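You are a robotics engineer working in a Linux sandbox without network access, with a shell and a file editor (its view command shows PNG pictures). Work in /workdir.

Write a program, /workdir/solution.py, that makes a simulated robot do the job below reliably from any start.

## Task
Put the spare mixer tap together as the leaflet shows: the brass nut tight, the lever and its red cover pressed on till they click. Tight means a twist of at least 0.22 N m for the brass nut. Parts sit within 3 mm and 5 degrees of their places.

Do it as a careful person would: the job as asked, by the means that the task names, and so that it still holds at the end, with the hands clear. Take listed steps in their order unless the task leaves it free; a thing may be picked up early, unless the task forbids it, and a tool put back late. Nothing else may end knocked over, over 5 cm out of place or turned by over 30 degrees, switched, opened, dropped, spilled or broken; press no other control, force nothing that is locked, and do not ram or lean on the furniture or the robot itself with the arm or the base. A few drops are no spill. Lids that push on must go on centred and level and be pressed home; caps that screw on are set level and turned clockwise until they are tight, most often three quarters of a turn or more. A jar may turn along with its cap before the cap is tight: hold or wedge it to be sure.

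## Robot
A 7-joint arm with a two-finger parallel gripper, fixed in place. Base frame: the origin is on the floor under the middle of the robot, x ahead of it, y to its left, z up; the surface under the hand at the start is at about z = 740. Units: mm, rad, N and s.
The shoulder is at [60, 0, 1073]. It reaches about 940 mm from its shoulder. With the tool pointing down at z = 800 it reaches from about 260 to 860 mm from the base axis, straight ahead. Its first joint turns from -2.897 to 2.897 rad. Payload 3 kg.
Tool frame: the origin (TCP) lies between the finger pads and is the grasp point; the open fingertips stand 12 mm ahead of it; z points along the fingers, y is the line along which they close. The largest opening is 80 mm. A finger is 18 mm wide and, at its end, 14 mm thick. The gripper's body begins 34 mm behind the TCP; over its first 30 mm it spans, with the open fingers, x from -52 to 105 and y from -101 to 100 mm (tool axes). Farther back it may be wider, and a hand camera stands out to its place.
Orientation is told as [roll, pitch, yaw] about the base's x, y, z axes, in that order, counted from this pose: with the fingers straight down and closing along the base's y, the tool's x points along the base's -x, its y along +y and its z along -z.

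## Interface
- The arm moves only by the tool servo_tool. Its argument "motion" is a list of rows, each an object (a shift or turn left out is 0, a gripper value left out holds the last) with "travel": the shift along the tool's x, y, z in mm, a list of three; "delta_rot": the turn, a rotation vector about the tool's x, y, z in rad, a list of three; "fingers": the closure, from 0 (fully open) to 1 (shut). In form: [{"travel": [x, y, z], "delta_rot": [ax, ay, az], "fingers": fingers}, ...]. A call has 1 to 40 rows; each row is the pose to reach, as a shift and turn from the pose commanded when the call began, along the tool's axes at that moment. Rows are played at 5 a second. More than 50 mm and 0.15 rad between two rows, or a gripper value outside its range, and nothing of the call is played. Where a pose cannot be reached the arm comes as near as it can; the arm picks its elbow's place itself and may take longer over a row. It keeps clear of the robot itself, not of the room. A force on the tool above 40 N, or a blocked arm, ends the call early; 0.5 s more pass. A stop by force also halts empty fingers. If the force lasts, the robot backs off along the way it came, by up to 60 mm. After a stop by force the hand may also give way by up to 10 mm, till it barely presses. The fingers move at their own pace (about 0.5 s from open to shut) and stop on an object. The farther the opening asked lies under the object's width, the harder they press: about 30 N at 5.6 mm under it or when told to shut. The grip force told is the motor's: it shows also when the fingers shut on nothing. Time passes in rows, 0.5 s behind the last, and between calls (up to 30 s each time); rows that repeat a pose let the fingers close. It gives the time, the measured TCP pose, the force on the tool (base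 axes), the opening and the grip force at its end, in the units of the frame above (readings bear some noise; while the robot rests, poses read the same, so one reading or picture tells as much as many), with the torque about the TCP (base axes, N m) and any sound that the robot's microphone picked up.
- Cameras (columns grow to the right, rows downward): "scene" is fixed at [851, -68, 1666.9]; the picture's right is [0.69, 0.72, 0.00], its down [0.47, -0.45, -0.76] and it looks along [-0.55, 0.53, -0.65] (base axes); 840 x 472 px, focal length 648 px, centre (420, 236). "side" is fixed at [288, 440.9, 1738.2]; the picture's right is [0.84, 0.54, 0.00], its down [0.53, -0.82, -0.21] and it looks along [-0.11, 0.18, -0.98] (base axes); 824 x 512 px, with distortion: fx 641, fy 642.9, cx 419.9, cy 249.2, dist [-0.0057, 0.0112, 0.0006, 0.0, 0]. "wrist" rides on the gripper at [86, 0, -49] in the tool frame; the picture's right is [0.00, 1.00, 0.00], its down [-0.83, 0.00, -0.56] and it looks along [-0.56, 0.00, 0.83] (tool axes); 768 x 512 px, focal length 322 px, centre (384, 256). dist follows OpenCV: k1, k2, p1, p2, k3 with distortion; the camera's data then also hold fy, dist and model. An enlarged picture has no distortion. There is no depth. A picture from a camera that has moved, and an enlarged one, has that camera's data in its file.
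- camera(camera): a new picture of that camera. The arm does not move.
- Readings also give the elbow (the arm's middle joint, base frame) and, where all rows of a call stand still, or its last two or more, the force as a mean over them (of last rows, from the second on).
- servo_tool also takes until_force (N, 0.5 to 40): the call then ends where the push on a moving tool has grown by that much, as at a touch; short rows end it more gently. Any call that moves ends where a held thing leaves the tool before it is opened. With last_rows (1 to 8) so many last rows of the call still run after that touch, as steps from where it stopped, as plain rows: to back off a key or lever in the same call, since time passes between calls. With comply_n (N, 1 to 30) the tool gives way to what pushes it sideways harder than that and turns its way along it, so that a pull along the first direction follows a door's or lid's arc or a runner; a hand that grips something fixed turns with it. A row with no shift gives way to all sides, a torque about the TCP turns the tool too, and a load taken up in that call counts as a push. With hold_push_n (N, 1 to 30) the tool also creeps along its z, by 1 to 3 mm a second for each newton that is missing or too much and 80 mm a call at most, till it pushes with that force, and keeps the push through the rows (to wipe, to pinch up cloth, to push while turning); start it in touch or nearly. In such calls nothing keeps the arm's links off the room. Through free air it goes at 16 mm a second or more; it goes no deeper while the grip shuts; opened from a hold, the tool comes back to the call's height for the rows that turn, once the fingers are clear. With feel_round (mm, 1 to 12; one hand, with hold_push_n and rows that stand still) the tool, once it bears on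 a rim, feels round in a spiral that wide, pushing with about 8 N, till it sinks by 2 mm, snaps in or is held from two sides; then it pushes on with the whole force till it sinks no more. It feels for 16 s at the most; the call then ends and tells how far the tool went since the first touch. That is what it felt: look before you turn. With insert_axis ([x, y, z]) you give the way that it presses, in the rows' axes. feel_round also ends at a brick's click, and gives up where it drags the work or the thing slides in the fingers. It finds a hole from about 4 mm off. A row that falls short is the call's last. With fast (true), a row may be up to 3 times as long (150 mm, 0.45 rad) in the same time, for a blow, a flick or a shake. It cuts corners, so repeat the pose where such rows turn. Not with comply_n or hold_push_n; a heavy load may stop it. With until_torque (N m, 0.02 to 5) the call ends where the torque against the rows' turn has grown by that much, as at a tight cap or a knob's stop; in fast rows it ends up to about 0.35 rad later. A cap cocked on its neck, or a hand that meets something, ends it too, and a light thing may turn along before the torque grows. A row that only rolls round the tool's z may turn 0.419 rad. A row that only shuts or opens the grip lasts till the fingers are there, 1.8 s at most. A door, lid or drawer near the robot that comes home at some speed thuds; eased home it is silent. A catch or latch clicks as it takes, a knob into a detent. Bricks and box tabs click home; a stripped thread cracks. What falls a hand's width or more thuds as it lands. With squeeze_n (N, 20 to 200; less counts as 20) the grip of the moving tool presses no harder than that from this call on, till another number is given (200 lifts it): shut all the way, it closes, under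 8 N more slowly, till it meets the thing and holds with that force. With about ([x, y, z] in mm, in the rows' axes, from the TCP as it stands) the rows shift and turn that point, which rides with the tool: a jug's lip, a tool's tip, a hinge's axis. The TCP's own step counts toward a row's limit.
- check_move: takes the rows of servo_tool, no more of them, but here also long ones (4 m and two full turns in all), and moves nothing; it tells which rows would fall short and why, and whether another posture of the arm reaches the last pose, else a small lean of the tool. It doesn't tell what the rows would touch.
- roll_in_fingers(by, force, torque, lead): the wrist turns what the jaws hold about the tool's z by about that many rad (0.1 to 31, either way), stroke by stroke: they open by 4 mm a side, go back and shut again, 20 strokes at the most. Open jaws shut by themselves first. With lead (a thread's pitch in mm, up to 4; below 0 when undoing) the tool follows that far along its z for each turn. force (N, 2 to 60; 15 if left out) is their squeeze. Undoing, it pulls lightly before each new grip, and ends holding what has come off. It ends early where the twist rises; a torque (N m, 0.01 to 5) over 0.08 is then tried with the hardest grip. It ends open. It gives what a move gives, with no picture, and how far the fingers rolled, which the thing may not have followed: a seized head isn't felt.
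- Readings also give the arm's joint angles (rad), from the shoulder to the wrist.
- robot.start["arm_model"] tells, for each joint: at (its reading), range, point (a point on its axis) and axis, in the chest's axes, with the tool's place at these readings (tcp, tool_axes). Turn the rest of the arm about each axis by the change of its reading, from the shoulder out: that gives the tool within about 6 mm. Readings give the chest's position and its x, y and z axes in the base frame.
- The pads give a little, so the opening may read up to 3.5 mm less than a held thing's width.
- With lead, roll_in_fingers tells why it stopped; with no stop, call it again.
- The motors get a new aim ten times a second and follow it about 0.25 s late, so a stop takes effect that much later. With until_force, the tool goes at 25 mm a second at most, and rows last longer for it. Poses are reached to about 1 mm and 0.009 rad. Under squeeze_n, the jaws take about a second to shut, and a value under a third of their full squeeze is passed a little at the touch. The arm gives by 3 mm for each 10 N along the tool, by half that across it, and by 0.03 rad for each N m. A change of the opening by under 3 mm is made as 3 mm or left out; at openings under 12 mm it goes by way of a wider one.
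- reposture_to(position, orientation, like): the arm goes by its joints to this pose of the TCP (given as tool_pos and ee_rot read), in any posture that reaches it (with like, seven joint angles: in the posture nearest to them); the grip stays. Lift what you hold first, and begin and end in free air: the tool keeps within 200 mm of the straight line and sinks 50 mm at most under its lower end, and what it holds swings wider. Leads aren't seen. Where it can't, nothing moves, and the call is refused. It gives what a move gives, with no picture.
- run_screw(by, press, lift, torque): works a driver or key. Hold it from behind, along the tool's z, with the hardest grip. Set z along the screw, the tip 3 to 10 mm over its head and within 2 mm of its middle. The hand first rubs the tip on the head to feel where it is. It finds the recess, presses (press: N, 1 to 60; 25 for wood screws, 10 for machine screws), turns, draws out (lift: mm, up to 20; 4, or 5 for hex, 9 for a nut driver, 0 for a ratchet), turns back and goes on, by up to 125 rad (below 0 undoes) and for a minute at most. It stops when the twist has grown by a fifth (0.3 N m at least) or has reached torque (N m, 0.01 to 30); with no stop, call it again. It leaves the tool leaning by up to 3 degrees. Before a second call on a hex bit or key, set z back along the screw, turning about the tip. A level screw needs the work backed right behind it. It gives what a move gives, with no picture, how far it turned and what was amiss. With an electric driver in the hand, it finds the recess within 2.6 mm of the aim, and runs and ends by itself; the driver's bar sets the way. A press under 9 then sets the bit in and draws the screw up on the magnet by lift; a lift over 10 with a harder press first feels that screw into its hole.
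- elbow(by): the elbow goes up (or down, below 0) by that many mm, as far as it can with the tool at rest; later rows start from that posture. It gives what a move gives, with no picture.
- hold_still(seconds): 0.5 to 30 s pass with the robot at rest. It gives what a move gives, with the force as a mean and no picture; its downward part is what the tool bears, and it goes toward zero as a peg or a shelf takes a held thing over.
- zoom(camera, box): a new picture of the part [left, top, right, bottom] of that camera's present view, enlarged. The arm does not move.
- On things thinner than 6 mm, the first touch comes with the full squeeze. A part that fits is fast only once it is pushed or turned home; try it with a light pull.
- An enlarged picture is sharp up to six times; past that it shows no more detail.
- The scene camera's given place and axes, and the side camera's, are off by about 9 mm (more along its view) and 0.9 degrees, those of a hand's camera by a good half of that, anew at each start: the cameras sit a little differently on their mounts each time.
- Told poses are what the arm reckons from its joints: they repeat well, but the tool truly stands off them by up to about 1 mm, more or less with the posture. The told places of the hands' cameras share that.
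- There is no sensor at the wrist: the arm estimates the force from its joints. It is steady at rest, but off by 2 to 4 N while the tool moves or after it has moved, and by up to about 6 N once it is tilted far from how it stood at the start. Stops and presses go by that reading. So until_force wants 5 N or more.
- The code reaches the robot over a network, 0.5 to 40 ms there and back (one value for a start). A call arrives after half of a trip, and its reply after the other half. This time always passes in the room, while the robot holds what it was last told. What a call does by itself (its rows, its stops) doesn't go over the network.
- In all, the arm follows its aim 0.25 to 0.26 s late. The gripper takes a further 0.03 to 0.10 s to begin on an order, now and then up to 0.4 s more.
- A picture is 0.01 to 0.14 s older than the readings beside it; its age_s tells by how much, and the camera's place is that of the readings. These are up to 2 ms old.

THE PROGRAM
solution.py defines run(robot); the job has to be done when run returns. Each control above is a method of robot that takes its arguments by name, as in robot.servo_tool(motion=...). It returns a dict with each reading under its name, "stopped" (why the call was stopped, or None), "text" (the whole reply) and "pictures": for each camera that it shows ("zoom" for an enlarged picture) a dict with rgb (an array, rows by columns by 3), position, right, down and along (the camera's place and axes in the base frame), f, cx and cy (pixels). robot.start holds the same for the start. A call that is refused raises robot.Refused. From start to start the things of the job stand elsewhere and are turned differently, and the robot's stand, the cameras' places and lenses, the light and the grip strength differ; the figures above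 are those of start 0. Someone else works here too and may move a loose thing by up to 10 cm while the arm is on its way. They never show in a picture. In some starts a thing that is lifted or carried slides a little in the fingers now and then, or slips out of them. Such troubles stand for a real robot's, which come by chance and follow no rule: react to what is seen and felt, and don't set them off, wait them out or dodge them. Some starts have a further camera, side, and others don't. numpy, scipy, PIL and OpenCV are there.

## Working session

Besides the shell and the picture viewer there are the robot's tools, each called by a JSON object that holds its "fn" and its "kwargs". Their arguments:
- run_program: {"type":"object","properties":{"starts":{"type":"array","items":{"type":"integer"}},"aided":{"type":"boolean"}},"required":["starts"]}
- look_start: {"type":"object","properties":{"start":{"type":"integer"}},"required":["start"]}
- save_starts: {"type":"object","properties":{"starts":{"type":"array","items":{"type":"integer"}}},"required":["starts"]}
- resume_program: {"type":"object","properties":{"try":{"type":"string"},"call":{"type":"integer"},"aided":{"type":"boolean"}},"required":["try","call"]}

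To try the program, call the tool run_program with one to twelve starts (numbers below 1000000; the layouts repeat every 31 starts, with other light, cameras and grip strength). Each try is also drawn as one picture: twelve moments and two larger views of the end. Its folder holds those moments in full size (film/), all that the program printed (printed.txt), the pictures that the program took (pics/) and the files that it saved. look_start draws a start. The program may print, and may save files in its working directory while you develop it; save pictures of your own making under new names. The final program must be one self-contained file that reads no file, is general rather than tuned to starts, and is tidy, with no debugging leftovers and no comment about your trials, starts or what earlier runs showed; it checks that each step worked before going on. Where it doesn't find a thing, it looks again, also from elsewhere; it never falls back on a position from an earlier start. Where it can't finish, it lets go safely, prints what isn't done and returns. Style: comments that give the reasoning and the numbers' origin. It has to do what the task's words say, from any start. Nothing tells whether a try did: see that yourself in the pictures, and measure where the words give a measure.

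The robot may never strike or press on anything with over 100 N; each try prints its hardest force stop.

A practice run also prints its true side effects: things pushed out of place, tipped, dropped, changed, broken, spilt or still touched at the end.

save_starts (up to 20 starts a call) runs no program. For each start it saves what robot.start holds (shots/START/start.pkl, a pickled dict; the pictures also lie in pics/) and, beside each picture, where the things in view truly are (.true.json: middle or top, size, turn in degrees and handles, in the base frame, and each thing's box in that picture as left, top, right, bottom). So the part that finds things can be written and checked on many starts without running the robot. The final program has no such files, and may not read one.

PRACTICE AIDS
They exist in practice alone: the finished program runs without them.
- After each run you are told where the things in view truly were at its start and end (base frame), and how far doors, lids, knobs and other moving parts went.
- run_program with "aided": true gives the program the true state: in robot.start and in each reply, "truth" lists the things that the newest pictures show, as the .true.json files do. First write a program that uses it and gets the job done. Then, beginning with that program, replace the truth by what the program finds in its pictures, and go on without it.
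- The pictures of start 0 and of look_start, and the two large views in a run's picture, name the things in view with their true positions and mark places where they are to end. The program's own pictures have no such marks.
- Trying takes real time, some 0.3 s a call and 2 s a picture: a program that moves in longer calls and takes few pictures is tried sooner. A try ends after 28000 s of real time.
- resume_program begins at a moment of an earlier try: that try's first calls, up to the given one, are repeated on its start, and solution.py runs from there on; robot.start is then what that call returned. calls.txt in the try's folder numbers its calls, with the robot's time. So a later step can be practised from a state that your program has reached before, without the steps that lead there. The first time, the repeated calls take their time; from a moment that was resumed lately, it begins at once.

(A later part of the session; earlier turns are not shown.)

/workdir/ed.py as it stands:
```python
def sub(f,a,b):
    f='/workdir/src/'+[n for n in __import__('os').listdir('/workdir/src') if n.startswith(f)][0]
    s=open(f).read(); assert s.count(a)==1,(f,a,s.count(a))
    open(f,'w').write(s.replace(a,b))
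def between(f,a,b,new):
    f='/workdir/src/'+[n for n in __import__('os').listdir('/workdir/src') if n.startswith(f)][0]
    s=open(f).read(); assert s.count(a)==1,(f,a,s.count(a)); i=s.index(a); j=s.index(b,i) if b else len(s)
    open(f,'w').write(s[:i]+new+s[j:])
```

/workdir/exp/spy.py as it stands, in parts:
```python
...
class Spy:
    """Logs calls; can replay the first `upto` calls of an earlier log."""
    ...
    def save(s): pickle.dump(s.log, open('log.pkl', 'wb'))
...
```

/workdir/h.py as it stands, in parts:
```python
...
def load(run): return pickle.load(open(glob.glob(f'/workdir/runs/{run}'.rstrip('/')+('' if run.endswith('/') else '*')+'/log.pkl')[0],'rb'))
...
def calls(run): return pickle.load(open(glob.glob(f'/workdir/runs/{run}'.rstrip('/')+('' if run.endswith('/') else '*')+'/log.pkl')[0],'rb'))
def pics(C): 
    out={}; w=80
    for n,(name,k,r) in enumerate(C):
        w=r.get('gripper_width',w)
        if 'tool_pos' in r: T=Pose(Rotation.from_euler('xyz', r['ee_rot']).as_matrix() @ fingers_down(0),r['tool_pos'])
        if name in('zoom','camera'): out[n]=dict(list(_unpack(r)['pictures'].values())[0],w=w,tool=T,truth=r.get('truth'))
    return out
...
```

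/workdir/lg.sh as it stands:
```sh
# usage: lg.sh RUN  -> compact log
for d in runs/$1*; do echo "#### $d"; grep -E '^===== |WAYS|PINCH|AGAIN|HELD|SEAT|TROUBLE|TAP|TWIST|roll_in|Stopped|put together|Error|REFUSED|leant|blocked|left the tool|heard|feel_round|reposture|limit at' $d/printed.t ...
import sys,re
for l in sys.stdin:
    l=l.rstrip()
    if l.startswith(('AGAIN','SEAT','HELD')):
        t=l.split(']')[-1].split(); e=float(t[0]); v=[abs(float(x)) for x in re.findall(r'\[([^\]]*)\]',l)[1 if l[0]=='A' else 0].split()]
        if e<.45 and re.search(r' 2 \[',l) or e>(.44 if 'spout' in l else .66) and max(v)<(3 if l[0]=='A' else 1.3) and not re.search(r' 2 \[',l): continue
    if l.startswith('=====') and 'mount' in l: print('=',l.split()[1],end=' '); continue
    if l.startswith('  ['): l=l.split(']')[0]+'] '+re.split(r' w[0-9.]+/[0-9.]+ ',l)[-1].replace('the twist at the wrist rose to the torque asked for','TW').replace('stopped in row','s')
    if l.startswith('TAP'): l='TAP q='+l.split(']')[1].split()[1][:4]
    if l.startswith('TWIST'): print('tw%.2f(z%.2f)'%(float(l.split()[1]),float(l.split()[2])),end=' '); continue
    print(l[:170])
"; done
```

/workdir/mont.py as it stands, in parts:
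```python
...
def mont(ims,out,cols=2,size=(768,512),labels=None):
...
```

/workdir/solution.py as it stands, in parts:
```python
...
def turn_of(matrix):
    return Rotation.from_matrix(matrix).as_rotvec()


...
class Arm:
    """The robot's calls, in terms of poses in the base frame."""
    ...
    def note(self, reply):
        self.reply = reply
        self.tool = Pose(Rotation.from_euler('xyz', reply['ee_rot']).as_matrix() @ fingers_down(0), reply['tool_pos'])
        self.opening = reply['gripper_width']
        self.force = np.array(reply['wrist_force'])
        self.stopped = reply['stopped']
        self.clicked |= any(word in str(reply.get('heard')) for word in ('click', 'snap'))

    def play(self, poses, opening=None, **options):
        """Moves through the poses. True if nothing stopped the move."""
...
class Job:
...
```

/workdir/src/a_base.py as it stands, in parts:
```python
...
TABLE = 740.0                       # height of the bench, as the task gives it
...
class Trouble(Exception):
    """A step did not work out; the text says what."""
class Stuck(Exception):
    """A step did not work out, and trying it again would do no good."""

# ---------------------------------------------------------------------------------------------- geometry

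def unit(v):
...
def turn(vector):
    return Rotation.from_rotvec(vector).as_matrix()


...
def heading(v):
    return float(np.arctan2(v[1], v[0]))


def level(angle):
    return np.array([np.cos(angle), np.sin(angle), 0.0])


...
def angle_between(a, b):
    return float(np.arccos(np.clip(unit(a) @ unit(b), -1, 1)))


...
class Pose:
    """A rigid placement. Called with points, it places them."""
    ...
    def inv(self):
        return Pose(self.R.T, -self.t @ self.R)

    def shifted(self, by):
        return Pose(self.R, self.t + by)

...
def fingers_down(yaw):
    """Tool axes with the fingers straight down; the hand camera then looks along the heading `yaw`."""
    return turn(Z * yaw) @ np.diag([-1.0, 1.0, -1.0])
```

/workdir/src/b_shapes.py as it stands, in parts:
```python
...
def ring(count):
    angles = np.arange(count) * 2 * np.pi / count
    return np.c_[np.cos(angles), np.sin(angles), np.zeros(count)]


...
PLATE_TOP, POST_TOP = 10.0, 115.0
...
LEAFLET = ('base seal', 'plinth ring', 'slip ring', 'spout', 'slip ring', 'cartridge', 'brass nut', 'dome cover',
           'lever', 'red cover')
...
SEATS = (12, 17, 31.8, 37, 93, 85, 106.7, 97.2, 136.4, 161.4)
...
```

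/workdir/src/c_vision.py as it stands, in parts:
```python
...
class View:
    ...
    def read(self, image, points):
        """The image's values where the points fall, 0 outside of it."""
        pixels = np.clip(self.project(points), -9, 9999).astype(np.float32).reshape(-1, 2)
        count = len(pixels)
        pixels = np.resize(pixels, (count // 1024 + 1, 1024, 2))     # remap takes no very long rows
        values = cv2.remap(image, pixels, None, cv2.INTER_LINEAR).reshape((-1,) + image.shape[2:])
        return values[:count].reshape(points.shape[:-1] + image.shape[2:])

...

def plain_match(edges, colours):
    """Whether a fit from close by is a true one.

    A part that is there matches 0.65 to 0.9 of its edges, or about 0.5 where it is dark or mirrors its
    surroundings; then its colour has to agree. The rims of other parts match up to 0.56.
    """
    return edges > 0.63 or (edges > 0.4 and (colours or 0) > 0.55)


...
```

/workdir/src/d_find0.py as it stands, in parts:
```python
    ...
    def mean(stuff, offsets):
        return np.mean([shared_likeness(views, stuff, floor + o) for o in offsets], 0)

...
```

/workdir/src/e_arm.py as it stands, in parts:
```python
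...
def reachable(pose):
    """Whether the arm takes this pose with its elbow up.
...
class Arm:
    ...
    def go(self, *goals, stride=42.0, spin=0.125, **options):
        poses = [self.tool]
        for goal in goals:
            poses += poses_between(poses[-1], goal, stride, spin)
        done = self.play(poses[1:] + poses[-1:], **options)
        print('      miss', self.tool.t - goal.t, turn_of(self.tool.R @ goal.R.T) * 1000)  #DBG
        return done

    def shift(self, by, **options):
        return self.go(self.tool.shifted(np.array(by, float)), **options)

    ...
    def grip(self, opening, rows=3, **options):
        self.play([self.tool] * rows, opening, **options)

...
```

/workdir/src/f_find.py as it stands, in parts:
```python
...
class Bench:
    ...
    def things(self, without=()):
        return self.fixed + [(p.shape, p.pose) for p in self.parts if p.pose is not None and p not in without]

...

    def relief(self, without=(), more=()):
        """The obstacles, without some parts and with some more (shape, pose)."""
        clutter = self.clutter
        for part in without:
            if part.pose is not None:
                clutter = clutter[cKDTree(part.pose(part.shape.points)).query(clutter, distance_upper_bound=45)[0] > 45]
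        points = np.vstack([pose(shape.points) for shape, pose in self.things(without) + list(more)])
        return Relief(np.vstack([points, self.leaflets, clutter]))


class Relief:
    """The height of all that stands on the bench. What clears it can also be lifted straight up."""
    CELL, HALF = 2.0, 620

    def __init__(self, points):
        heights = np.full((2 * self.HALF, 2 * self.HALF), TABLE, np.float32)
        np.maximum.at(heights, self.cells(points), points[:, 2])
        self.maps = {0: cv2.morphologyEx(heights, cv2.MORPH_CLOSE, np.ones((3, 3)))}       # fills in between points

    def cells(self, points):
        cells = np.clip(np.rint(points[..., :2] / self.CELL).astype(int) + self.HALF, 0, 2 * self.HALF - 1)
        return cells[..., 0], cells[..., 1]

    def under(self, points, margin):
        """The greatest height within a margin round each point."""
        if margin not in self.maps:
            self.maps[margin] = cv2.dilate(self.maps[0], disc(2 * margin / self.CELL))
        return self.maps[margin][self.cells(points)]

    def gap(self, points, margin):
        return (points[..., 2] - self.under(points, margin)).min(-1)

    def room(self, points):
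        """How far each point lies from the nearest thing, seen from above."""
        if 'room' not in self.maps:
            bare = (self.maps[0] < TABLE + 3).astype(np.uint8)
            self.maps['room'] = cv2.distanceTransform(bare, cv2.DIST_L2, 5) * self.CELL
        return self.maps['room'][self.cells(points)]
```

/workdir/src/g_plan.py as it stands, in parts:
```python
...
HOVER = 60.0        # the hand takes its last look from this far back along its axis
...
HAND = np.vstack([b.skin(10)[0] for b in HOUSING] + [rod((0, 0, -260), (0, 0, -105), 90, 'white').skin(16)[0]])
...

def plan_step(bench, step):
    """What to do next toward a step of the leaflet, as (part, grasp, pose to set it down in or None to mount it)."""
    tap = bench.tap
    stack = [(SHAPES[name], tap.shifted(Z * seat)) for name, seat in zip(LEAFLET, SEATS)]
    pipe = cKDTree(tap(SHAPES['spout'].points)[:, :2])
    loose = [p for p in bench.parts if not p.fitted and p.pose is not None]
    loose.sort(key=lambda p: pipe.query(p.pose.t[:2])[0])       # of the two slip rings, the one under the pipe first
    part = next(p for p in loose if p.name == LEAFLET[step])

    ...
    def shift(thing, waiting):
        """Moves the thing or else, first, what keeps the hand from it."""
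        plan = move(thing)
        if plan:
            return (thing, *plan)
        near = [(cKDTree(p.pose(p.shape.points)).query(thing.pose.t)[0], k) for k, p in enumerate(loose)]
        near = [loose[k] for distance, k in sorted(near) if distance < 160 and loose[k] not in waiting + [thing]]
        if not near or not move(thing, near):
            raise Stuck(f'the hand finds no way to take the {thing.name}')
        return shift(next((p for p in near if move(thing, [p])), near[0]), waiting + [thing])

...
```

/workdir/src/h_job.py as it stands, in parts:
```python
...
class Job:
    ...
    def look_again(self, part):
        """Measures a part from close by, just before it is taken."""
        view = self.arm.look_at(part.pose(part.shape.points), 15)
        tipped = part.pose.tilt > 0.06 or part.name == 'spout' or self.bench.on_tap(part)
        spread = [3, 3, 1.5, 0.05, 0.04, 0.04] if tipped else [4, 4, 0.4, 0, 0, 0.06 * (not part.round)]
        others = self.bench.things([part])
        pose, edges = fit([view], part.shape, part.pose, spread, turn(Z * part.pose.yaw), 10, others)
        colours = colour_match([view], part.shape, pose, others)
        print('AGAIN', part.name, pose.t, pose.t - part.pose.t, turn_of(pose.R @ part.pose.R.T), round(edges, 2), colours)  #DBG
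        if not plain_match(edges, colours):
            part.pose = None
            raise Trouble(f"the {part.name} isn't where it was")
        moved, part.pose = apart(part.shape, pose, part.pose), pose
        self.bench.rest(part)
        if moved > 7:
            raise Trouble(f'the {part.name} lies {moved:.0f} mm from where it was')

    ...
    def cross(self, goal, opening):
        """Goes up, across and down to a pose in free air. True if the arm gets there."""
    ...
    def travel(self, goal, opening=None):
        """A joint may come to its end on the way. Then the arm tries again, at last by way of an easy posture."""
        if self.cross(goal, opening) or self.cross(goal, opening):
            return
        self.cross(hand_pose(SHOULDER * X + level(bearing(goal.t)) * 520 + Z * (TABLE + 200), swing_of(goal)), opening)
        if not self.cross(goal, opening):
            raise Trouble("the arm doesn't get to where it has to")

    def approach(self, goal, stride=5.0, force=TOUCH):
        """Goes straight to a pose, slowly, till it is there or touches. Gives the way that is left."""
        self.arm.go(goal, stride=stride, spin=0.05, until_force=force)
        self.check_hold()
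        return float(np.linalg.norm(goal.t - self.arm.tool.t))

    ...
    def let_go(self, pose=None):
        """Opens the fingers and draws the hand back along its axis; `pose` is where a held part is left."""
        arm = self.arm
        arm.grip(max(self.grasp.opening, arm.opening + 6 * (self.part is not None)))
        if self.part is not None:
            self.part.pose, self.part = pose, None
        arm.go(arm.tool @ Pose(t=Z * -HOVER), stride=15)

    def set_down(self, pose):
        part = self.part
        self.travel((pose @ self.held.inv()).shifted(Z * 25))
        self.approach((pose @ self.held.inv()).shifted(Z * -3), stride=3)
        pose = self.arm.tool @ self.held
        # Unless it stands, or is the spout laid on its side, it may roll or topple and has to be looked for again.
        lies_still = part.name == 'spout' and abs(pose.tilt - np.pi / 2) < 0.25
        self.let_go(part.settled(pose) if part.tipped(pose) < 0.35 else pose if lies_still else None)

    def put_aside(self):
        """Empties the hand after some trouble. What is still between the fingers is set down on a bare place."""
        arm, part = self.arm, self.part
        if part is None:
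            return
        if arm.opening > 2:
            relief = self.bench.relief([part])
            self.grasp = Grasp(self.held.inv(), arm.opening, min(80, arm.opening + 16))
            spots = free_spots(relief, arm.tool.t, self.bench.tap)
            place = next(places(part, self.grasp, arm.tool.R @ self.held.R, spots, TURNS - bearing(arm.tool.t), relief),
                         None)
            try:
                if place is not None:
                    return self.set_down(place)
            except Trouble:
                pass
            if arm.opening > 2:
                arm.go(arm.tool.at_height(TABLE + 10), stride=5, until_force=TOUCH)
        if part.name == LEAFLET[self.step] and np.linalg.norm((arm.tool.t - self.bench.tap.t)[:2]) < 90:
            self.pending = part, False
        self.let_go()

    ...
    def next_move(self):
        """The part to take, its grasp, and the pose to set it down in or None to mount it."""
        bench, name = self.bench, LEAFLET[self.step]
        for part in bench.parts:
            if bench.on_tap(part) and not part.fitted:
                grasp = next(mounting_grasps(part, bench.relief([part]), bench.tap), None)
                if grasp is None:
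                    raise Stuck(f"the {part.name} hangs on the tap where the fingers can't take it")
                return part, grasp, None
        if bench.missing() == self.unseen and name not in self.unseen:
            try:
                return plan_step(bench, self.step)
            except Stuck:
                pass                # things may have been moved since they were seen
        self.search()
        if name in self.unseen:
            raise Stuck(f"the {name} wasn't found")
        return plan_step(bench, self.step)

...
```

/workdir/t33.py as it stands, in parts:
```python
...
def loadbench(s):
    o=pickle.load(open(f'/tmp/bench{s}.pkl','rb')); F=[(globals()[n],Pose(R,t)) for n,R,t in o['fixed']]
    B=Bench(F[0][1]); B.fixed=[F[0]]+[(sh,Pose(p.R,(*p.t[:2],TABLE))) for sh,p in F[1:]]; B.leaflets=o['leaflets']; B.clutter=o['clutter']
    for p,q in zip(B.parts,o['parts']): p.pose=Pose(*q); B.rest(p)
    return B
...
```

```bash
cd /workdir && grep -n -B3 "AGAIN lever \[335.27" runs/028_start129/printed.txt | cut -c1-220;  grep -n -B3 "AGAIN lever \[335.31" runs/028_start129/printed.txt | cut -c1-220; grep -n -B3 "AGAIN spout \[ 47.57" runs/028_start106/printed.txt | cut -c1-220; cat mont.py; cat t45.py
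```

```text
731-      miss [0.87 0.31 0.35] [ 0.37 -2.57 -0.09]
732-  [388] t840.4 elbow by=400 [309.8 391.3 820.1] [0.152 -0.373 0.044] F[-0.9 0.1 1.7] T[-0.07 -0.01 0.04] w58.7/0.1 out of reach approached as far as the arm can: row 1
733-  [389] pic
734:AGAIN lever [335.27 402.01 762.09] [ 0.65 -0.02  0.83] [0.04 0.01 0.  ] 0.46 0.5061214566230774
1102-  [599] t1337.4 26  [308.8 394.7 821.0] [0.105 -0.37 0.077] F[-0.1 -0.5 0.7] T[0.03 0.07 -0.02] w58.7/0.0 
1103-      miss [0.79 1.45 0.47] [ 0.61 -1.38  0.03]
1104-  [600] pic
1105:AGAIN lever [335.31 402.19 762.12] [0.74 0.06 0.61] [ 0.02 -0.   -0.01] 0.59 0.7866208553314209
271-  [127] t267.3 6  [56.0 572.5 850.9] [0.281 -0.342 -2.065] F[0.4 -0.9 1.3] T[-0.02 -0.01 0.09] w71.1/0.0 
272-      miss [-0.88 -0.53  0.46] [5.33 4.2  2.53]
273-  [128] pic
274:AGAIN spout [ 47.57 505.17 790.11] [ 2.74  2.65 -1.43] [ 0.02  0.01 -0.01] 0.27 0.34997430443763733
import sys,pickle
from PIL import Image, ImageDraw
def mont(ims,out,cols=2,size=(768,512),labels=None):
    W,H=size; rows=(len(ims)+cols-1)//cols
    m=Image.new('RGB',(cols*W,rows*H))
    for i,im in enumerate(ims):
        if not isinstance(im,Image.Image): im=Image.open(im).convert('RGB') if isinstance(im,str) else Image.fromarray(im)
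        im=im.resize((W,H),Image.LANCZOS)
        if labels: ImageDraw.Draw(im).text((4,4),str(labels[i]),fill=(255,255,0))
        m.paste(im,((i%cols)*W,(i//cols)*H))
    m.save(out)
from h import *
import io,contextlib
def replayed(run,upto):
    spy=Spy(None,run,upto); spy.quiet=True; job=Job(spy)
    try:
        with contextlib.redirect_stdout(io.StringIO()): job.find_tap()
    except ReplayOver: pass
    return job
if __name__=='__main__':
    job=replayed('022_start34',40); print(job.bench.tap.t, job.bench.missing())
    P=pics(calls('022_start34'))
    for ns in ([107,109,111,113,115,117,136,138,140,142,144,146],):
        for p in job.bench.parts: p.pose=None
        t0=time.time(); job.bench.survey([View(P[n],job.arm.bench,job.arm.mount) for n in ns]); print(time.time()-t0)
```

```bash
cd /workdir && export OMP_NUM_THREADS=1 && cat > t60.py <<'E'
from h import *
A=pics(calls('028_start129')); B=pics(calls('028_start103')); C=pics(calls('028_start106'))
mont([A[389]['rgb'],A[600]['rgb'],B[171]['rgb'],C[128]['rgb']],'pics/m60.png',2,(700,467),['129/389','129/600','103/171','106/128'])
E
python t60.py
```

```text
(no output)
```

View /workdir/pics/m60.png

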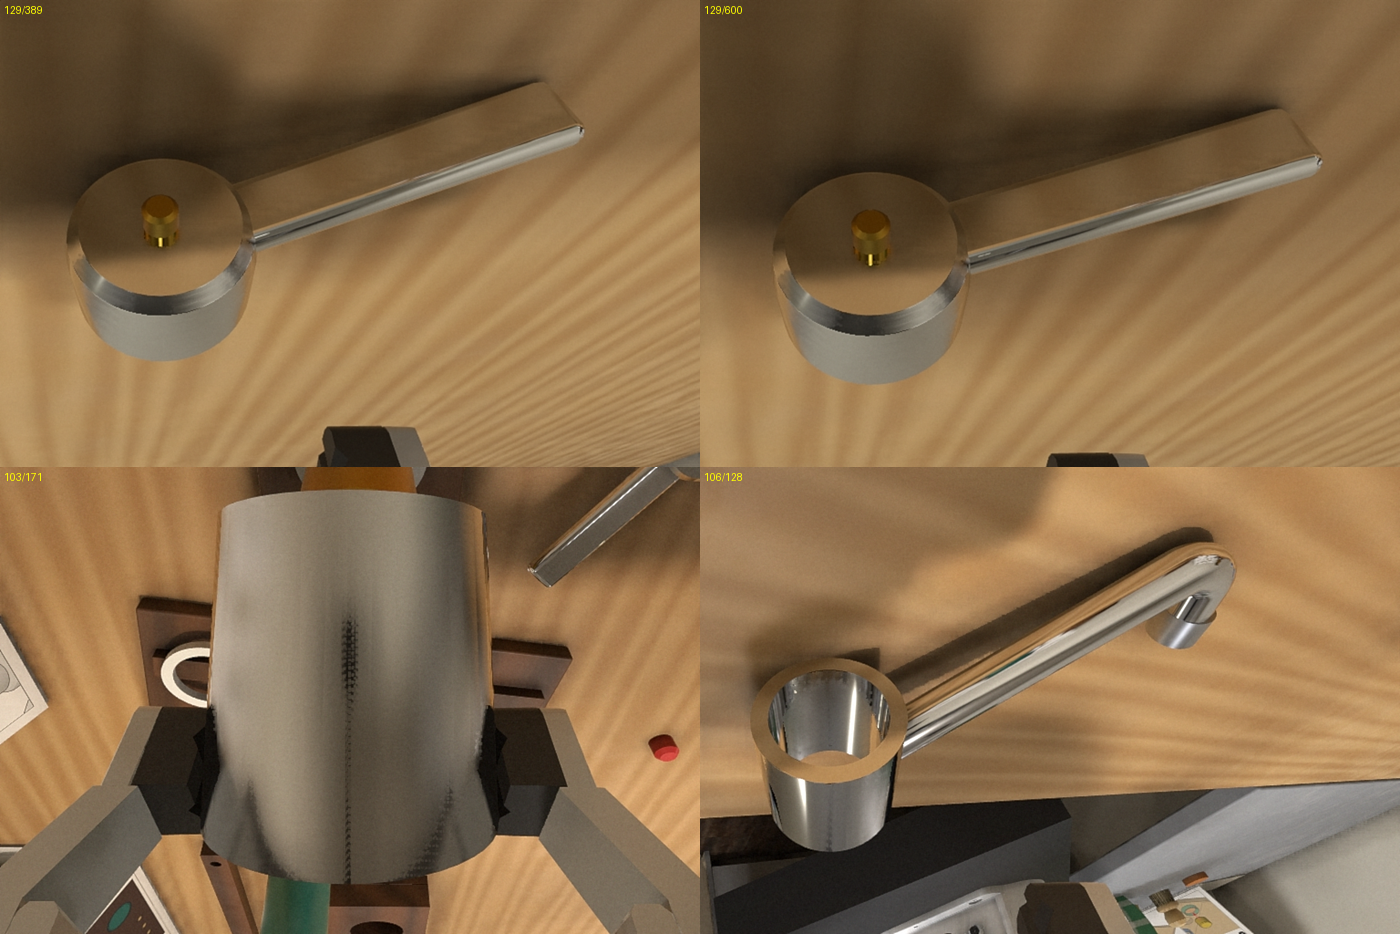

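```bash
cd /workdir && export OMP_NUM_THREADS=1 && python - <<'E'
import sys; sys.path.insert(0,'/workdir')
from ed import *
sub('h','''        if not plain_match(edges, colours):
            part.pose = None
            raise Trouble(f"the {part.name} isn't where it was")''','''        # Chrome on its side mirrors mostly bench, so less of its colour is asked for. Bare bench matches none.
        if not plain_match(edges, colours, 0.35 if part.pose.tilt > 0.5 else 0.55):
            part.pose = None
            raise Trouble(f"the {part.name} isn't where it was")''')
sub('c','def plain_match(edges, colours):','def plain_match(edges, colours, least=0.55):')
sub('c','(colours or 0) > 0.55)','(colours or 0) > least)')
sub('h','''        arm.grip(max(self.grasp.opening, arm.opening + 6 * (self.part is not None)))
''','''        opening = max(self.grasp.opening, arm.opening + 6 * (self.part is not None))
        arm.grip(opening)
        if arm.stopped:
            arm.shift(Z * 2)
            arm.grip(opening)
''')
sub('h','''        pose = self.arm.tool @ self.held
        # Unless''','''        pose = self.arm.tool @ self.held
        self.arm.shift(Z * 1.5)         # takes the touch's force off, so that the fingertips don't scrape as they open
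        # Unless''')
E
cat t44.py; cat exp/e31.py
```

```text
__name__='x'; exec(open('t33.py').read())
# parts that land next to the tap's plate
rng=np.random.default_rng(int(sys.argv[1]))
for s in map(int,sys.argv[2:]):
  for name in ('lever','red cover','cartridge','brass nut','dome cover'):
    for roll in (0,np.pi/2,np.pi):
        if name=='cartridge' and roll>2: continue
        B=loadbench(s); step=LEAFLET.index(name)
        for k in range(step):
            p=B.parts[k]; p.fitted=True; p.pose=B.tap.shifted(Z*SEATS[k])
        p=B.parts[step]; rel=B.relief([p])
        for _ in range(300):
            spot=B.tap.t*[1,1,0]+level(rng.uniform(0,6.28))*rng.uniform(60,110)+Z*TABLE
            R=turn(Z*rng.uniform(0,6.28))@turn(Y*(-0.06 if roll>2 else -0.13)*(name=='lever' and roll>0))@turn(X*roll)
            pose=Pose(R,spot-R@p.shape.middle*[1,1,0]-Z*(p.shape.points@R[2]).min())
            if rel.room(pose(p.shape.points)).min()>1: break
        p.pose=pose; out=f'{s} {name} roll {roll:.1f} at{B.tap.inv()(spot)[:2].round()} room{rel.room(pose(p.shape.points)).min():.0f}:'; t0=time.time()
        for k in range(6):
            try: q,g,pose=plan_step(B,step)
            except Stuck as e: out+=' FAIL'; break
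            if pose is None: out+=' ok'; break
            out+=f' [{q.name if q is not p else ""} t{pose.tilt:.2f}]'
            if q.tipped(pose)<q.topples: q.pose=q.settled(pose)
            elif abs(q.tipped(pose)-q.tipped(q.pose))<.05: q.pose=pose
            else:
                a=unit(pose.axis*[1,1,0]); R=turn_onto(pose.axis,a)@pose.R
                if name=='lever': R=turn_onto(R[:,0],unit(R[:,0]*[1,1,0]))@R
                q.pose=Pose(R,(*pose.t[:2],TABLE-(q.shape.points@R[2]).min()))
        print(out,'%.0fs'%(time.time()-t0),flush=True)

def run(robot):
    spy = Spy(robot, '024_start97', 24); spy.quiet = True
    job = Job(spy)
    ts = job.take_stock; job.take_stock = lambda pictures: None
    job.find_tap(); spy.upto = 0; spy.quiet = False; job.take_stock = ts
    arm, bench = job.arm, job.bench; tap = bench.tap
    arm.note(robot.start)
    for part, seat in list(zip(bench.parts, SEATS))[:8]: part.fitted, part.pose = True, tap.shifted(Z * seat)
    try:
        for job.step in (8, 9):
            job.do_step()
        job.stand_clear()
    except Exception:
        import traceback; print(traceback.format_exc())
    finally:
        spy.save(); print('='*2500)
```

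```bash
cd /workdir && export OMP_NUM_THREADS=1 && head -20 t33.py; (timeout 500 python t44.py 1 0 1 2 > /tmp/a.txt 2>&1 &); timeout 500 python t44.py 2 3 4 7 > /tmp/b.txt 2>&1; sleep 5; cat /tmp/a.txt /tmp/b.txt | grep -c . ; grep -h FAIL /tmp/a.txt /tmp/b.txt
```

```text
exec(open('h.py').read())
def loadbench(s):
    o=pickle.load(open(f'/tmp/bench{s}.pkl','rb')); F=[(globals()[n],Pose(R,t)) for n,R,t in o['fixed']]
    B=Bench(F[0][1]); B.fixed=[F[0]]+[(sh,Pose(p.R,(*p.t[:2],TABLE))) for sh,p in F[1:]]; B.leaflets=o['leaflets']; B.clutter=o['clutter']
    for p,q in zip(B.parts,o['parts']): p.pose=Pose(*q); B.rest(p)
    return B
def show(B,p,g,pose=None):
    t=(pose or p.pose)@g.tool; return 'at%s sw%.1f lean%.2f op%.0f'%(B.tap.inv()(t.t).round(),swing_of(t),angle_between(t.axis,-Z),g.opening-g.width)
if __name__=='__main__':
  for s in map(int,sys.argv[1:]):
    B=loadbench(s); print('==',s)
    for p in B.parts:
        t0=time.time(); rel=B.relief([p]); g=next(mounting_grasps(p,rel,B.tap),None)
        if g: 
            if g.opening-g.width<10 or not p.round: print('  ',p.name,'direct',show(B,p,g),'%.1fs'%(time.time()-t0))
            continue
        for k in range(3):
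            m=plan_move(p,rel,rel,B.tap)
            if not m: print('  ',p.name,'NO PLAN',B.tap.inv()(p.pose.t).round(),np.linalg.norm(p.pose.t[:2]).round(),'%.1fs'%(time.time()-t0)); break
            print('  ',p.name,'move',show(B,p,m[0]),'part',m[0].tool.t.round(),m[0].tool.R[:,1],'->',show(B,p,*m),'tilt %.2f'%m[1].tilt,'%.1fs'%(time.time()-t0))
84
0 red cover roll 3.1 at[-61. -40.] room4: FAIL 5s
1 red cover roll 0.0 at[-74.  26.] room8: FAIL 1s
1 red cover roll 1.6 at[-76.  65.] room21: FAIL 1s
1 cartridge roll 1.6 at[48. 71.] room3: FAIL 2s
1 brass nut roll 3.1 at[-85.  40.] room6: FAIL 13s
2 lever roll 1.6 at[24. 68.] room2: FAIL 6s
2 red cover roll 0.0 at[44. 70.] room10: FAIL 1s
2 red cover roll 1.6 at[22. 74.] room16: FAIL 1s
2 red cover roll 3.1 at[-59.  29.] room2: FAIL 4s
2 cartridge roll 1.6 at[ 32. -77.] room4: FAIL 4s
2 brass nut roll 1.6 at[16. 74.] room10: FAIL 2s
3 red cover roll 1.6 at[80.  8.] room20: FAIL 2s
3 red cover roll 3.1 at[-61.  32.] room2: FAIL 5s
3 brass nut roll 1.6 at[-102.  -31.] room8: FAIL 2s
4 red cover roll 0.0 at[-70.  20.] room2: FAIL 1s
4 red cover roll 1.6 at[60. 27.] room2: FAIL 1s
4 dome cover roll 1.6 at[87. 27.] room6: FAIL 4s
7 lever roll 1.6 at[-15.  67.] room2: FAIL 6s
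7 brass nut roll 0.0 at[-40. -82.] room7: FAIL 1s
7 dome cover roll 1.6 at[81. -3.] room2: FAIL 4s
```

```bash
cd /workdir && export OMP_NUM_THREADS=1 && grep -c "0.35 if part.pose.tilt" src/h_job.py && python - <<'E'
import sys; sys.path.insert(0,'/workdir')
from ed import *
sub('a','''# ---------------------------------------------------------------------------------------------- geometry
''','''class Cornered(Exception):
    """The hand finds no way to take the part, given as the argument, where it lies."""


# ---------------------------------------------------------------------------------------------- geometry
''')
between('f','    def relief(self, without=(), more=()):','class Relief:','''    def obstacles(self, without=(), more=()):
        """Points on all that stands on the bench, without some parts and with some more (shape, pose)."""
        clutter = self.clutter
        for part in without:
            if part.pose is not None:
                distance = cKDTree(part.pose(part.shape.points)).query(clutter, distance_upper_bound=45)[0]
                clutter = clutter[distance > 45]
        points = [pose(shape.points) for shape, pose in self.things(without) + list(more)]
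        return np.vstack(points + [self.leaflets, clutter])

    def relief(self, without=(), more=()):
        return Relief(self.obstacles(without, more))


''')
sub('g','''            raise Stuck(f'the hand finds no way to take the {thing.name}')''','''            raise Cornered(thing)''')
sub('g','''def plan_step(bench, step):''','''def plan_push(part, bench):
    """A push with the shut fingertips that gets a part into the open, as the tool's (start, end), or None.

    The fingers may have to reach under the spout for it, so distances in space are checked rather than heights.
    """
    others, body = bench.obstacles([part]), part.pose(part.shape.points)
    hub = body[part.shape.points[:, 0] > -30]
    bottom, top = max(TABLE, body[:, 2].min()), hub[:, 2].max()
    around, ground, everything = Relief(others), Relief(others[others[:, 2] < top + 3]), bench.relief()
    own, foreign = cKDTree(body), cKDTree(others)

    def clear(tool, *trees):
        return reachable(tool) and all(
            points[:, 2].min() > TABLE + margin / 3 and np.isinf(tree.query(points, distance_upper_bound=margin)[0]).all()
            for points, margin in ((tool(finger_points(0)), 4), (hand_points(tool), 12)) for tree in trees)

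    def openness(points):
        """Room round the part, less a toll outside the arm's easy reach of 390 to 650."""
        return min(around.room(points).min(), 90) - 0.3 * max(0, abs(np.linalg.norm(points.mean(0)[:2]) - 520) - 130)

    slides = [(openness(body + way * length) - 0.1 * length, way, length)
              for way, length in itertools.product(ring(16), (35, 70, 110))
              if ground.gap(body[::4] + np.arange(10, length, 5)[:, None, None] * way, 0).min() > -3]
    leans = [0 * Z] + [angle * way for angle in (0.35, 0.65, 0.9) for way in ring(8)]
    # The fingertips pass just over the bench or, behind a tall part, over the tap's plate.
    heights = [h for h in (bottom + 2.5, TABLE + PLATE_TOP + 5) if h < top - 2]
    for gain, way, length in sorted(slides, key=lambda s: -s[0]):
        if gain < openness(body) + 5:
            return None
        aside = np.cross(Z, way)
        lane = body[abs((body - hub.mean(0)) @ aside) < 20]
        for lean, quarter, height in itertools.product(leans, range(4), heights):
            R = turn(lean) @ fingers_down(heading(way) + quarter * np.pi / 2)
            tips = finger_points(0) @ R.T
            tips += Z * (height - tips[:, 2].min())
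            tips = tips[tips[:, 2] < top]
            place = way * ((lane @ way).min() - (tips @ way).max() - 6) + aside * (hub - tips.mean(0)).mean(0).dot(aside)
            start = Pose(R, place + Z * (height - (finger_points(0) @ R[2]).min()))
            hover = start @ Pose(t=Z * -HOVER)
            if (all(clear(start @ Pose(t=Z * -back), foreign, own) for back in np.linspace(0, HOVER, 5))
                    and everything.gap(np.vstack([hover(finger_points(0)), hand_points(hover)]), 8) > 3
                    and all(clear(start.shifted(way * s), foreign) for s in np.arange(length + 6, 0, -12))):
                return start, start.shifted(way * (length + 6))
    return None


def plan_step(bench, step):''')
sub('h','''            except Stuck:
                pass                # things may have been moved since they were seen
''','''            except Cornered:
                pass                # things may have been moved since they were seen
''')
sub('h','''                    self.set_down(place)
            except Trouble as trouble:''','''                    self.set_down(place)
            except Cornered as cornered:
                self.push_out(*cornered.args)
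            except Trouble as trouble:''')
sub('h','''    def put_aside(self):''','''    def push_out(self, part):
        """Slides a part that the hand can't take into the open."""
        poses = plan_push(part, self.bench)
        if poses is None:
            raise Stuck(f'the hand finds no way to take the {part.name}')
        start, end = poses
        print('PUSH', part.name, start.t, end.t - start.t, angle_between(start.axis, -Z))  #DBG
        self.travel(start @ Pose(t=Z * -HOVER), 0)
        part.pose = None
        if self.approach(start) < 3:
            self.approach(end, force=8)
            self.arm.go(start.shifted(Z), stride=10, until_force=8)
        self.arm.go(start @ Pose(t=Z * -HOVER), stride=10)

    def put_aside(self):''')
E
sed -e 's/            except Stuck as e: out+=. FAIL.; break/            except Cornered as e:\n                q=e.args[0]; t1=time.time(); m=plan_push(q,B)\n                if m is None: out+=" FAIL"; break\n                d=m[1].t-m[0].t; d-=unit(d)*6; q.pose=q.pose.shifted(d); out+=" PUSH(%d,l%.2f,%.0fs)"%(np.linalg.norm(d),angle_between(m[0].axis,-Z),time.time()-t1); continue/' -e 's/range(6)/range(8)/' t44.py > t61.py
(timeout 550 python t61.py 1 0 1 2 > /tmp/a.txt 2>&1 &); timeout 550 python t61.py 2 3 4 7 > /tmp/b.txt 2>&1; sleep 20; cat /tmp/a.txt /tmp/b.txt | grep -c . ; grep -hE "FAIL|PUSH|Error|line" /tmp/a.txt /tmp/b.txt
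```

```text
1
84
0 red cover roll 3.1 at[-61. -40.] room4: FAIL 6s
1 red cover roll 0.0 at[-74.  26.] room8: FAIL 2s
1 red cover roll 1.6 at[-76.  65.] room21: FAIL 2s
1 cartridge roll 1.6 at[48. 71.] room3: FAIL 2s
1 brass nut roll 3.1 at[-85.  40.] room6: FAIL 15s
2 lever roll 1.6 at[24. 68.] room2: FAIL 9s
2 red cover roll 0.0 at[44. 70.] room10: FAIL 2s
2 red cover roll 1.6 at[22. 74.] room16: FAIL 3s
2 red cover roll 3.1 at[-59.  29.] room2: FAIL 5s
2 cartridge roll 1.6 at[ 32. -77.] room4: FAIL 6s
2 brass nut roll 1.6 at[16. 74.] room10: FAIL 4s
3 red cover roll 1.6 at[80.  8.] room20: PUSH(110,l0.65,0s) [ t0.45] ok 4s
3 red cover roll 3.1 at[-61.  32.] room2: FAIL 6s
3 brass nut roll 1.6 at[-102.  -31.] room8: FAIL 2s
4 red cover roll 0.0 at[-70.  20.] room2: FAIL 2s
4 red cover roll 1.6 at[60. 27.] room2: FAIL 4s
4 dome cover roll 1.6 at[87. 27.] room6: PUSH(70,l0.35,1s) [ t1.57] [ t0.15] ok 17s
7 lever roll 1.6 at[-15.  67.] room2: FAIL 8s
7 brass nut roll 0.0 at[-40. -82.] room7: FAIL 2s
7 dome cover roll 1.6 at[81. -3.] room2: FAIL 5s
```

```bash
cd /workdir && export OMP_NUM_THREADS=1 && cat > t62.py <<'E'
__name__='x'; exec(open('t33.py').read())
import re
def cases(seed,ss,want):
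  rng=np.random.default_rng(seed)
  for s in ss:
   for name in ('lever','red cover','cartridge','brass nut','dome cover'):
    for roll in (0,np.pi/2,np.pi):
        if name=='cartridge' and roll>2: continue
        B=loadbench(s); step=LEAFLET.index(name)
        for k in range(step):
            p=B.parts[k]; p.fitted=True; p.pose=B.tap.shifted(Z*SEATS[k])
        p=B.parts[step]; rel=B.relief([p])
        for _ in range(300):
            spot=B.tap.t*[1,1,0]+level(rng.uniform(0,6.28))*rng.uniform(60,110)+Z*TABLE
            R=turn(Z*rng.uniform(0,6.28))@turn(Y*(-0.06 if roll>2 else -0.13)*(name=='lever' and roll>0))@turn(X*roll)
            pose=Pose(R,spot-R@p.shape.middle*[1,1,0]-Z*(p.shape.points@R[2]).min())
            if rel.room(pose(p.shape.points)).min()>1: break
        p.pose=pose
        if f'{s} {name} roll {roll:.1f}' in want: yield f'{s} {name} roll {roll:.1f} at{B.tap.inv()(spot)[:2].round()}',B,p
want=[l.split(' at')[0] for f in ('/tmp/a.txt','/tmp/b.txt') for l in open(f) if 'FAIL' in l or 'PUSH' in l]
pickle.dump(want,open('/tmp/want.pkl','wb')) if not os.path.exists('/tmp/want.pkl') else None
want=pickle.load(open('/tmp/want.pkl','rb'))
for label,B,p in itertools.chain(cases(1,(0,1,2),want),cases(2,(3,4,7),want)):
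    t0=time.time(); m=plan_push(p,B)
    print(label, None if m is None else ((m[1].t-m[0].t)@B.tap.R).round(), m and round(angle_between(m[0].axis,-Z),2), '%.1fs'%(time.time()-t0),flush=True)
E
python - <<'E'
import sys; sys.path.insert(0,'/workdir')
from ed import *
sub('g','''    leans = [0 * Z]''','''    print('   slides', openness(body), [(round(g), round(heading(w @ bench.tap.R), 1), l) for g, w, l in sorted(slides, key=lambda s: -s[0])][:6])  #DBG
    leans = [0 * Z]''')
E
python t62.py | cut -c1-200
```

```text
   slides 4.0 [(70, -1.6, 110), (47, -1.6, 70), (35, -2.0, 110), (29, -2.0, 70), (27, -2.4, 35), (26, -2.8, 35)]
0 red cover roll 3.1 at[-61. -40.] None None 0.3s
   slides 7.028548496260385 [(26, 1.2, 110), (19, -1.6, 110), (14, 1.6, 70), (13, 2.0, 35), (7, -1.6, 70), (4, 1.2, 70)]
1 red cover roll 0.0 at[-74.  26.] None None 0.2s
   slides 8.977191509850991 [(30, 1.2, 70), (18, 0.8, 70), (17, 0.8, 110), (16, 1.6, 35), (14, 1.2, 35), (6, -2.0, 35)]
1 red cover roll 1.6 at[-76.  65.] None None 0.7s
   slides -20.971199787703835 []
1 cartridge roll 1.6 at[48. 71.] None None 0.1s
   slides 1.1840818699534 [(4, 1.2, 110), (0, 1.2, 70), (-4, -1.6, 35), (-5, 1.6, 35), (-7, -1.6, 70), (-9, -1.6, 110)]
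1 brass nut roll 3.1 at[-85.  40.] None None 0.0s
   slides -31.382553008433057 [(9, 2.0, 70), (5, 1.2, 70), (1, 1.6, 70), (-2, 2.4, 70), (-11, 1.6, 35), (-11, 2.0, 35)]
2 lever roll 1.6 at[24. 68.] None None 1.0s
   slides -26.073784925519405 [(40, -0.4, 110), (31, 0.0, 110), (21, 0.4, 110), (16, 2.0, 70), (10, 1.2, 70), (9, 0.8, 70)]
2 red cover roll 0.0 at[44. 70.] None None 0.8s
   slides -19.51734220850068 [(20, 0.4, 110), (19, -0.4, 110), (19, 0.0, 110), (13, 2.0, 70), (12, 2.4, 70), (8, 0.8, 70)]
2 red cover roll 1.6 at[22. 74.] None None 1.7s
   slides -15.148620065331432 [(11, -1.6, 110), (9, 1.6, 110), (3, 2.0, 70), (1, 2.8, 35), (-1, 2.4, 35), (-3, -2.0, 70)]
2 red cover roll 3.1 at[-59.  29.] None None 0.3s
   slides 4.0 [(72, -0.8, 110), (63, -0.4, 110), (52, -1.2, 110), (43, -0.8, 70), (37, 0.0, 110), (36, -0.4, 70)]
2 cartridge roll 1.6 at[ 32. -77.] None None 0.9s
   slides -25.655149283806075 [(6, 2.0, 70), (6, 2.4, 70), (1, 1.2, 70), (-1, 0.8, 70), (-3, 1.6, 35), (-3, 1.6, 70)]
2 brass nut roll 1.6 at[16. 74.] None None 1.2s
   slides 17.02841113136477 [(79, -0.8, 110), (76, -0.4, 110), (74, -0.4, 70), (72, 0.0, 70), (63, 0.0, 110), (63, -0.8, 70)]
3 red cover roll 1.6 at[80.  8.] [ 82. -82.   0.] 0.65 0.2s
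   slides 0.5134753929080034 [(29, -2.0, 110), (17, 2.8, 35), (17, 1.6, 70), (16, 2.4, 35), (10, -3.1, 35), (8, 2.0, 70)]
3 red cover roll 3.1 at[-61.  32.] None None 0.3s
   slides 8.0 [(18, -1.6, 35), (12, -1.2, 35), (5, -2.0, 35), (-1, -0.8, 35), (-3, -1.6, 110), (-3, -2.0, 70)]
3 brass nut roll 1.6 at[-102.  -31.] None None 0.2s
   slides -11.056520958855765 [(24, -1.6, 110), (19, -2.0, 70), (17, 1.6, 110), (8, 2.0, 70), (5, -1.6, 70), (3, 2.4, 35)]
4 red cover roll 0.0 at[-70.  20.] None None 0.5s
   slides -11.718678911292955 [(74, -0.4, 110), (69, -0.8, 110), (61, -0.0, 110), (51, -0.4, 70), (49, -0.0, 70), (49, 0.4, 110)]
4 red cover roll 1.6 at[60. 27.] None None 1.9s
   slides -8.627195362595227 [(42, -1.2, 110), (35, -0.8, 110), (27, -1.2, 70), (23, -0.8, 70), (20, -0.8, 35), (14, -0.4, 35)]
4 dome cover roll 1.6 at[87. 27.] [ 29. -70.   0.] 0.35 0.4s
   slides -25.235252586612898 [(9, 0.8, 70), (6, 1.2, 70), (1, 0.4, 110), (-5, 1.6, 35), (-5, 1.2, 35), (-6, 1.6, 70)]
7 lever roll 1.6 at[-15.  67.] None None 1.2s
   slides 7.1938 [(63, -0.8, 110), (42, -1.2, 110), (39, -0.4, 110), (37, -0.8, 70), (27, -0.4, 70), (22, -0.8, 35)]
7 brass nut roll 0.0 at[-40. -82.] None None 0.3s
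   slides -2.7717625087362077 [(39, -1.2, 110), (25, -1.6, 110), (20, -1.2, 70), (9, 1.2, 110), (4, -1.2, 35), (1, -1.6, 70)]
7 dome cover roll 1.6 at[81. -3.] None None 0.6s
```

```bash
cd /workdir && export OMP_NUM_THREADS=1 && cat > t63.py <<'E'
src=open('t62.py').read().split('for label,B,p')[0]; exec(src)
import collections,inspect
code=open('src/g_plan.py').read(); code=code[code.index('def plan_push'):code.index('def plan_step')]
code=code.replace('''            if (all(clear(start @''','''            def why(t,trees):
                if not reachable(t): return 'reach'
                for nm,pts,mg in (('fing',t(finger_points(0)),4),('hand',hand_points(t)[:len(HAND)],12),('arm',hand_points(t)[len(HAND):],12)):
                    if pts[:,2].min()<TABLE+mg/3: return nm+'-table'
                    for k,tr in enumerate(trees):
                        if not np.isinf(tr.query(pts,distance_upper_bound=mg)[0]).all(): return nm+str(k)
            r=why(start,(foreign,own))
            if not r: r=next(('app-'+w for b in np.linspace(0,HOVER,5) for w in [why(start@Pose(t=Z*-b),(foreign,own))] if w),None)
            if not r and everything.gap(np.vstack([hover(finger_points(0)), hand_points(hover)]), 8) <= 3: r='hover'
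            if not r: r=next(('path-'+w for s in np.arange(length+6,0,-12) for w in [why(start.shifted(way*s),(foreign,))] if w),None)
            CNT[r]+=1
            if (all(clear(start @''').replace("    print('   slides'","    0 and print('   slides'")
exec(code)
for label,B,p in itertools.chain(cases(1,(0,1,2),want),cases(2,(3,4,7),want)):
    CNT=collections.Counter(); m=plan_push(p,B)
    print(label,'r%.0f'%np.linalg.norm(p.pose.t[:2]),m is not None,dict(CNT.most_common(9)),flush=True)
E
python t63.py | cut -c1-250
```

```text
0 red cover roll 3.1 at[-61. -40.] r603 False {'fing0': 496, 'reach': 404}
1 red cover roll 0.0 at[-74.  26.] r653 False {'reach': 208, 'fing0': 104, 'hand0': 58, 'hand-table': 28, 'fing1': 2}
1 red cover roll 1.6 at[-76.  65.] r687 False {'reach': 578, 'hand0': 288, 'hand-table': 80, 'fing1': 40, 'fing0': 14}
1 cartridge roll 1.6 at[48. 71.] r738 False {}
1 brass nut roll 3.1 at[-85.  40.] r666 False {}
2 lever roll 1.6 at[24. 68.] r738 False {'reach': 1782, 'fing0': 1117, 'hand0': 72, 'hand-table': 25, 'arm0': 2, 'path-hand0': 1, 'app-reach': 1}
2 red cover roll 0.0 at[44. 70.] r770 False {'reach': 1402, 'fing0': 615, 'hand0': 170, 'hand-table': 104, 'fing1': 6, 'arm0': 3}
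2 red cover roll 1.6 at[22. 74.] r763 False {'reach': 2378, 'fing0': 820, 'hand0': 429, 'hand-table': 196, 'fing1': 176, 'arm0': 1}
2 red cover roll 3.1 at[-59.  29.] r707 False {'reach': 510, 'fing0': 386, 'hand-table': 4}
2 cartridge roll 1.6 at[ 32. -77.] r613 False {'reach': 1140, 'fing0': 937, 'hand0': 90, 'hand-table': 33}
2 brass nut roll 1.6 at[16. 74.] r760 False {'reach': 1780, 'fing0': 888, 'hand0': 251, 'hand-table': 78, 'path-hand0': 3}
3 red cover roll 1.6 at[80.  8.] r654 True {'fing0': 30, 'hand0': 23, 'reach': 20, 'fing1': 6, None: 1}
3 red cover roll 3.1 at[-61.  32.] r655 False {'reach': 450, 'fing0': 432, 'hand-table': 10, 'fing1': 8}
3 brass nut roll 1.6 at[-102.  -31.] r597 False {'reach': 80, 'hand0': 77, 'hand-table': 37, 'fing0': 6}
4 red cover roll 0.0 at[-70.  20.] r694 False {'reach': 658, 'fing0': 436, 'hand0': 70, 'hand-table': 30, 'fing1': 6}
4 red cover roll 1.6 at[60. 27.] r697 False {'reach': 2721, 'fing0': 1672, 'hand0': 380, 'fing1': 114, 'hand-table': 107, 'path-hand0': 6}
4 dome cover roll 1.6 at[87. 27.] r681 True {'reach': 246, 'hand0': 110, 'hand-table': 35, 'fing0': 27, 'hand1': 9, 'path-hand0': 4, None: 1}
7 lever roll 1.6 at[-15.  67.] r738 False {'reach': 1160, 'fing0': 574, 'hand0': 370, 'hand-table': 96}
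7 brass nut roll 0.0 at[-40. -82.] r588 False {'reach': 400, 'fing0': 400}
7 dome cover roll 1.6 at[81. -3.] r683 False {'reach': 546, 'hand0': 203, 'fing0': 152, 'hand-table': 84, 'path-hand0': 6, 'hand1': 5, 'app-reach': 4}
```

```bash
cd /workdir && export OMP_NUM_THREADS=1 && sed -i "/print('   slides'/d" src/g_plan.py && cat > exp/stress.py <<'E'

_run = run
def run(robot):
    spy = Spy(robot); t0 = time.time()
    rng = np.random.default_rng(int(abs(hash(tuple(robot.start['joint angles']))) % 10**6))
    dropped = set(); play = Arm.play; init = Job.__init__; J = []
    def init2(s, r): init(s, r); J.append(s)
    def play2(arm, poses, opening=None, **o):
        job = J[0]
        if job.part is not None and len(poses) > 12 and not o and id(job.part) not in dropped and rng.random() < 0.4:
            dropped.add(id(job.part)); k = int(rng.integers(1, len(poses)))
            print('TROUBLE forced drop', job.part.name, k, len(poses), job.bench.tap.inv()(poses[k].t))
            steps = [arm.tool.inv() @ p for p in (poses + poses[-1:] * 3)[:k + 3]]
            if len(steps) <= 40 and all(np.linalg.norm(turn_of(s.R)) < 2.9 for s in steps):
                rows = [dict(travel=s.t.tolist(), delta_rot=turn_of(s.R).tolist(), **({'fingers': max(0., 1 - (arm.opening + 7) / 80)} if j >= k - 1 else {})) for j, s in enumerate(steps)]
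                arm.note(arm.robot.servo_tool(motion=rows)); play(arm, [arm.tool] * 3, 0); return False
        return play(arm, poses, opening, **o)
    Job.__init__ = init2; Arm.play = play2
    try: _run(spy)
    except Exception:
        import traceback; print(traceback.format_exc())
    finally:
        spy.save(); print('real', time.time() - t0); print('=' * 2500)
E
cat src/[a-h]_*.py exp/spy.py exp/stress.py > solution.py; python -c "import ast;ast.parse(open('solution.py').read())"; sed -i 's/WAYS|PINCH/WAYS|PUSH|PINCH/' lg.sh
```

```text
(no output)
```

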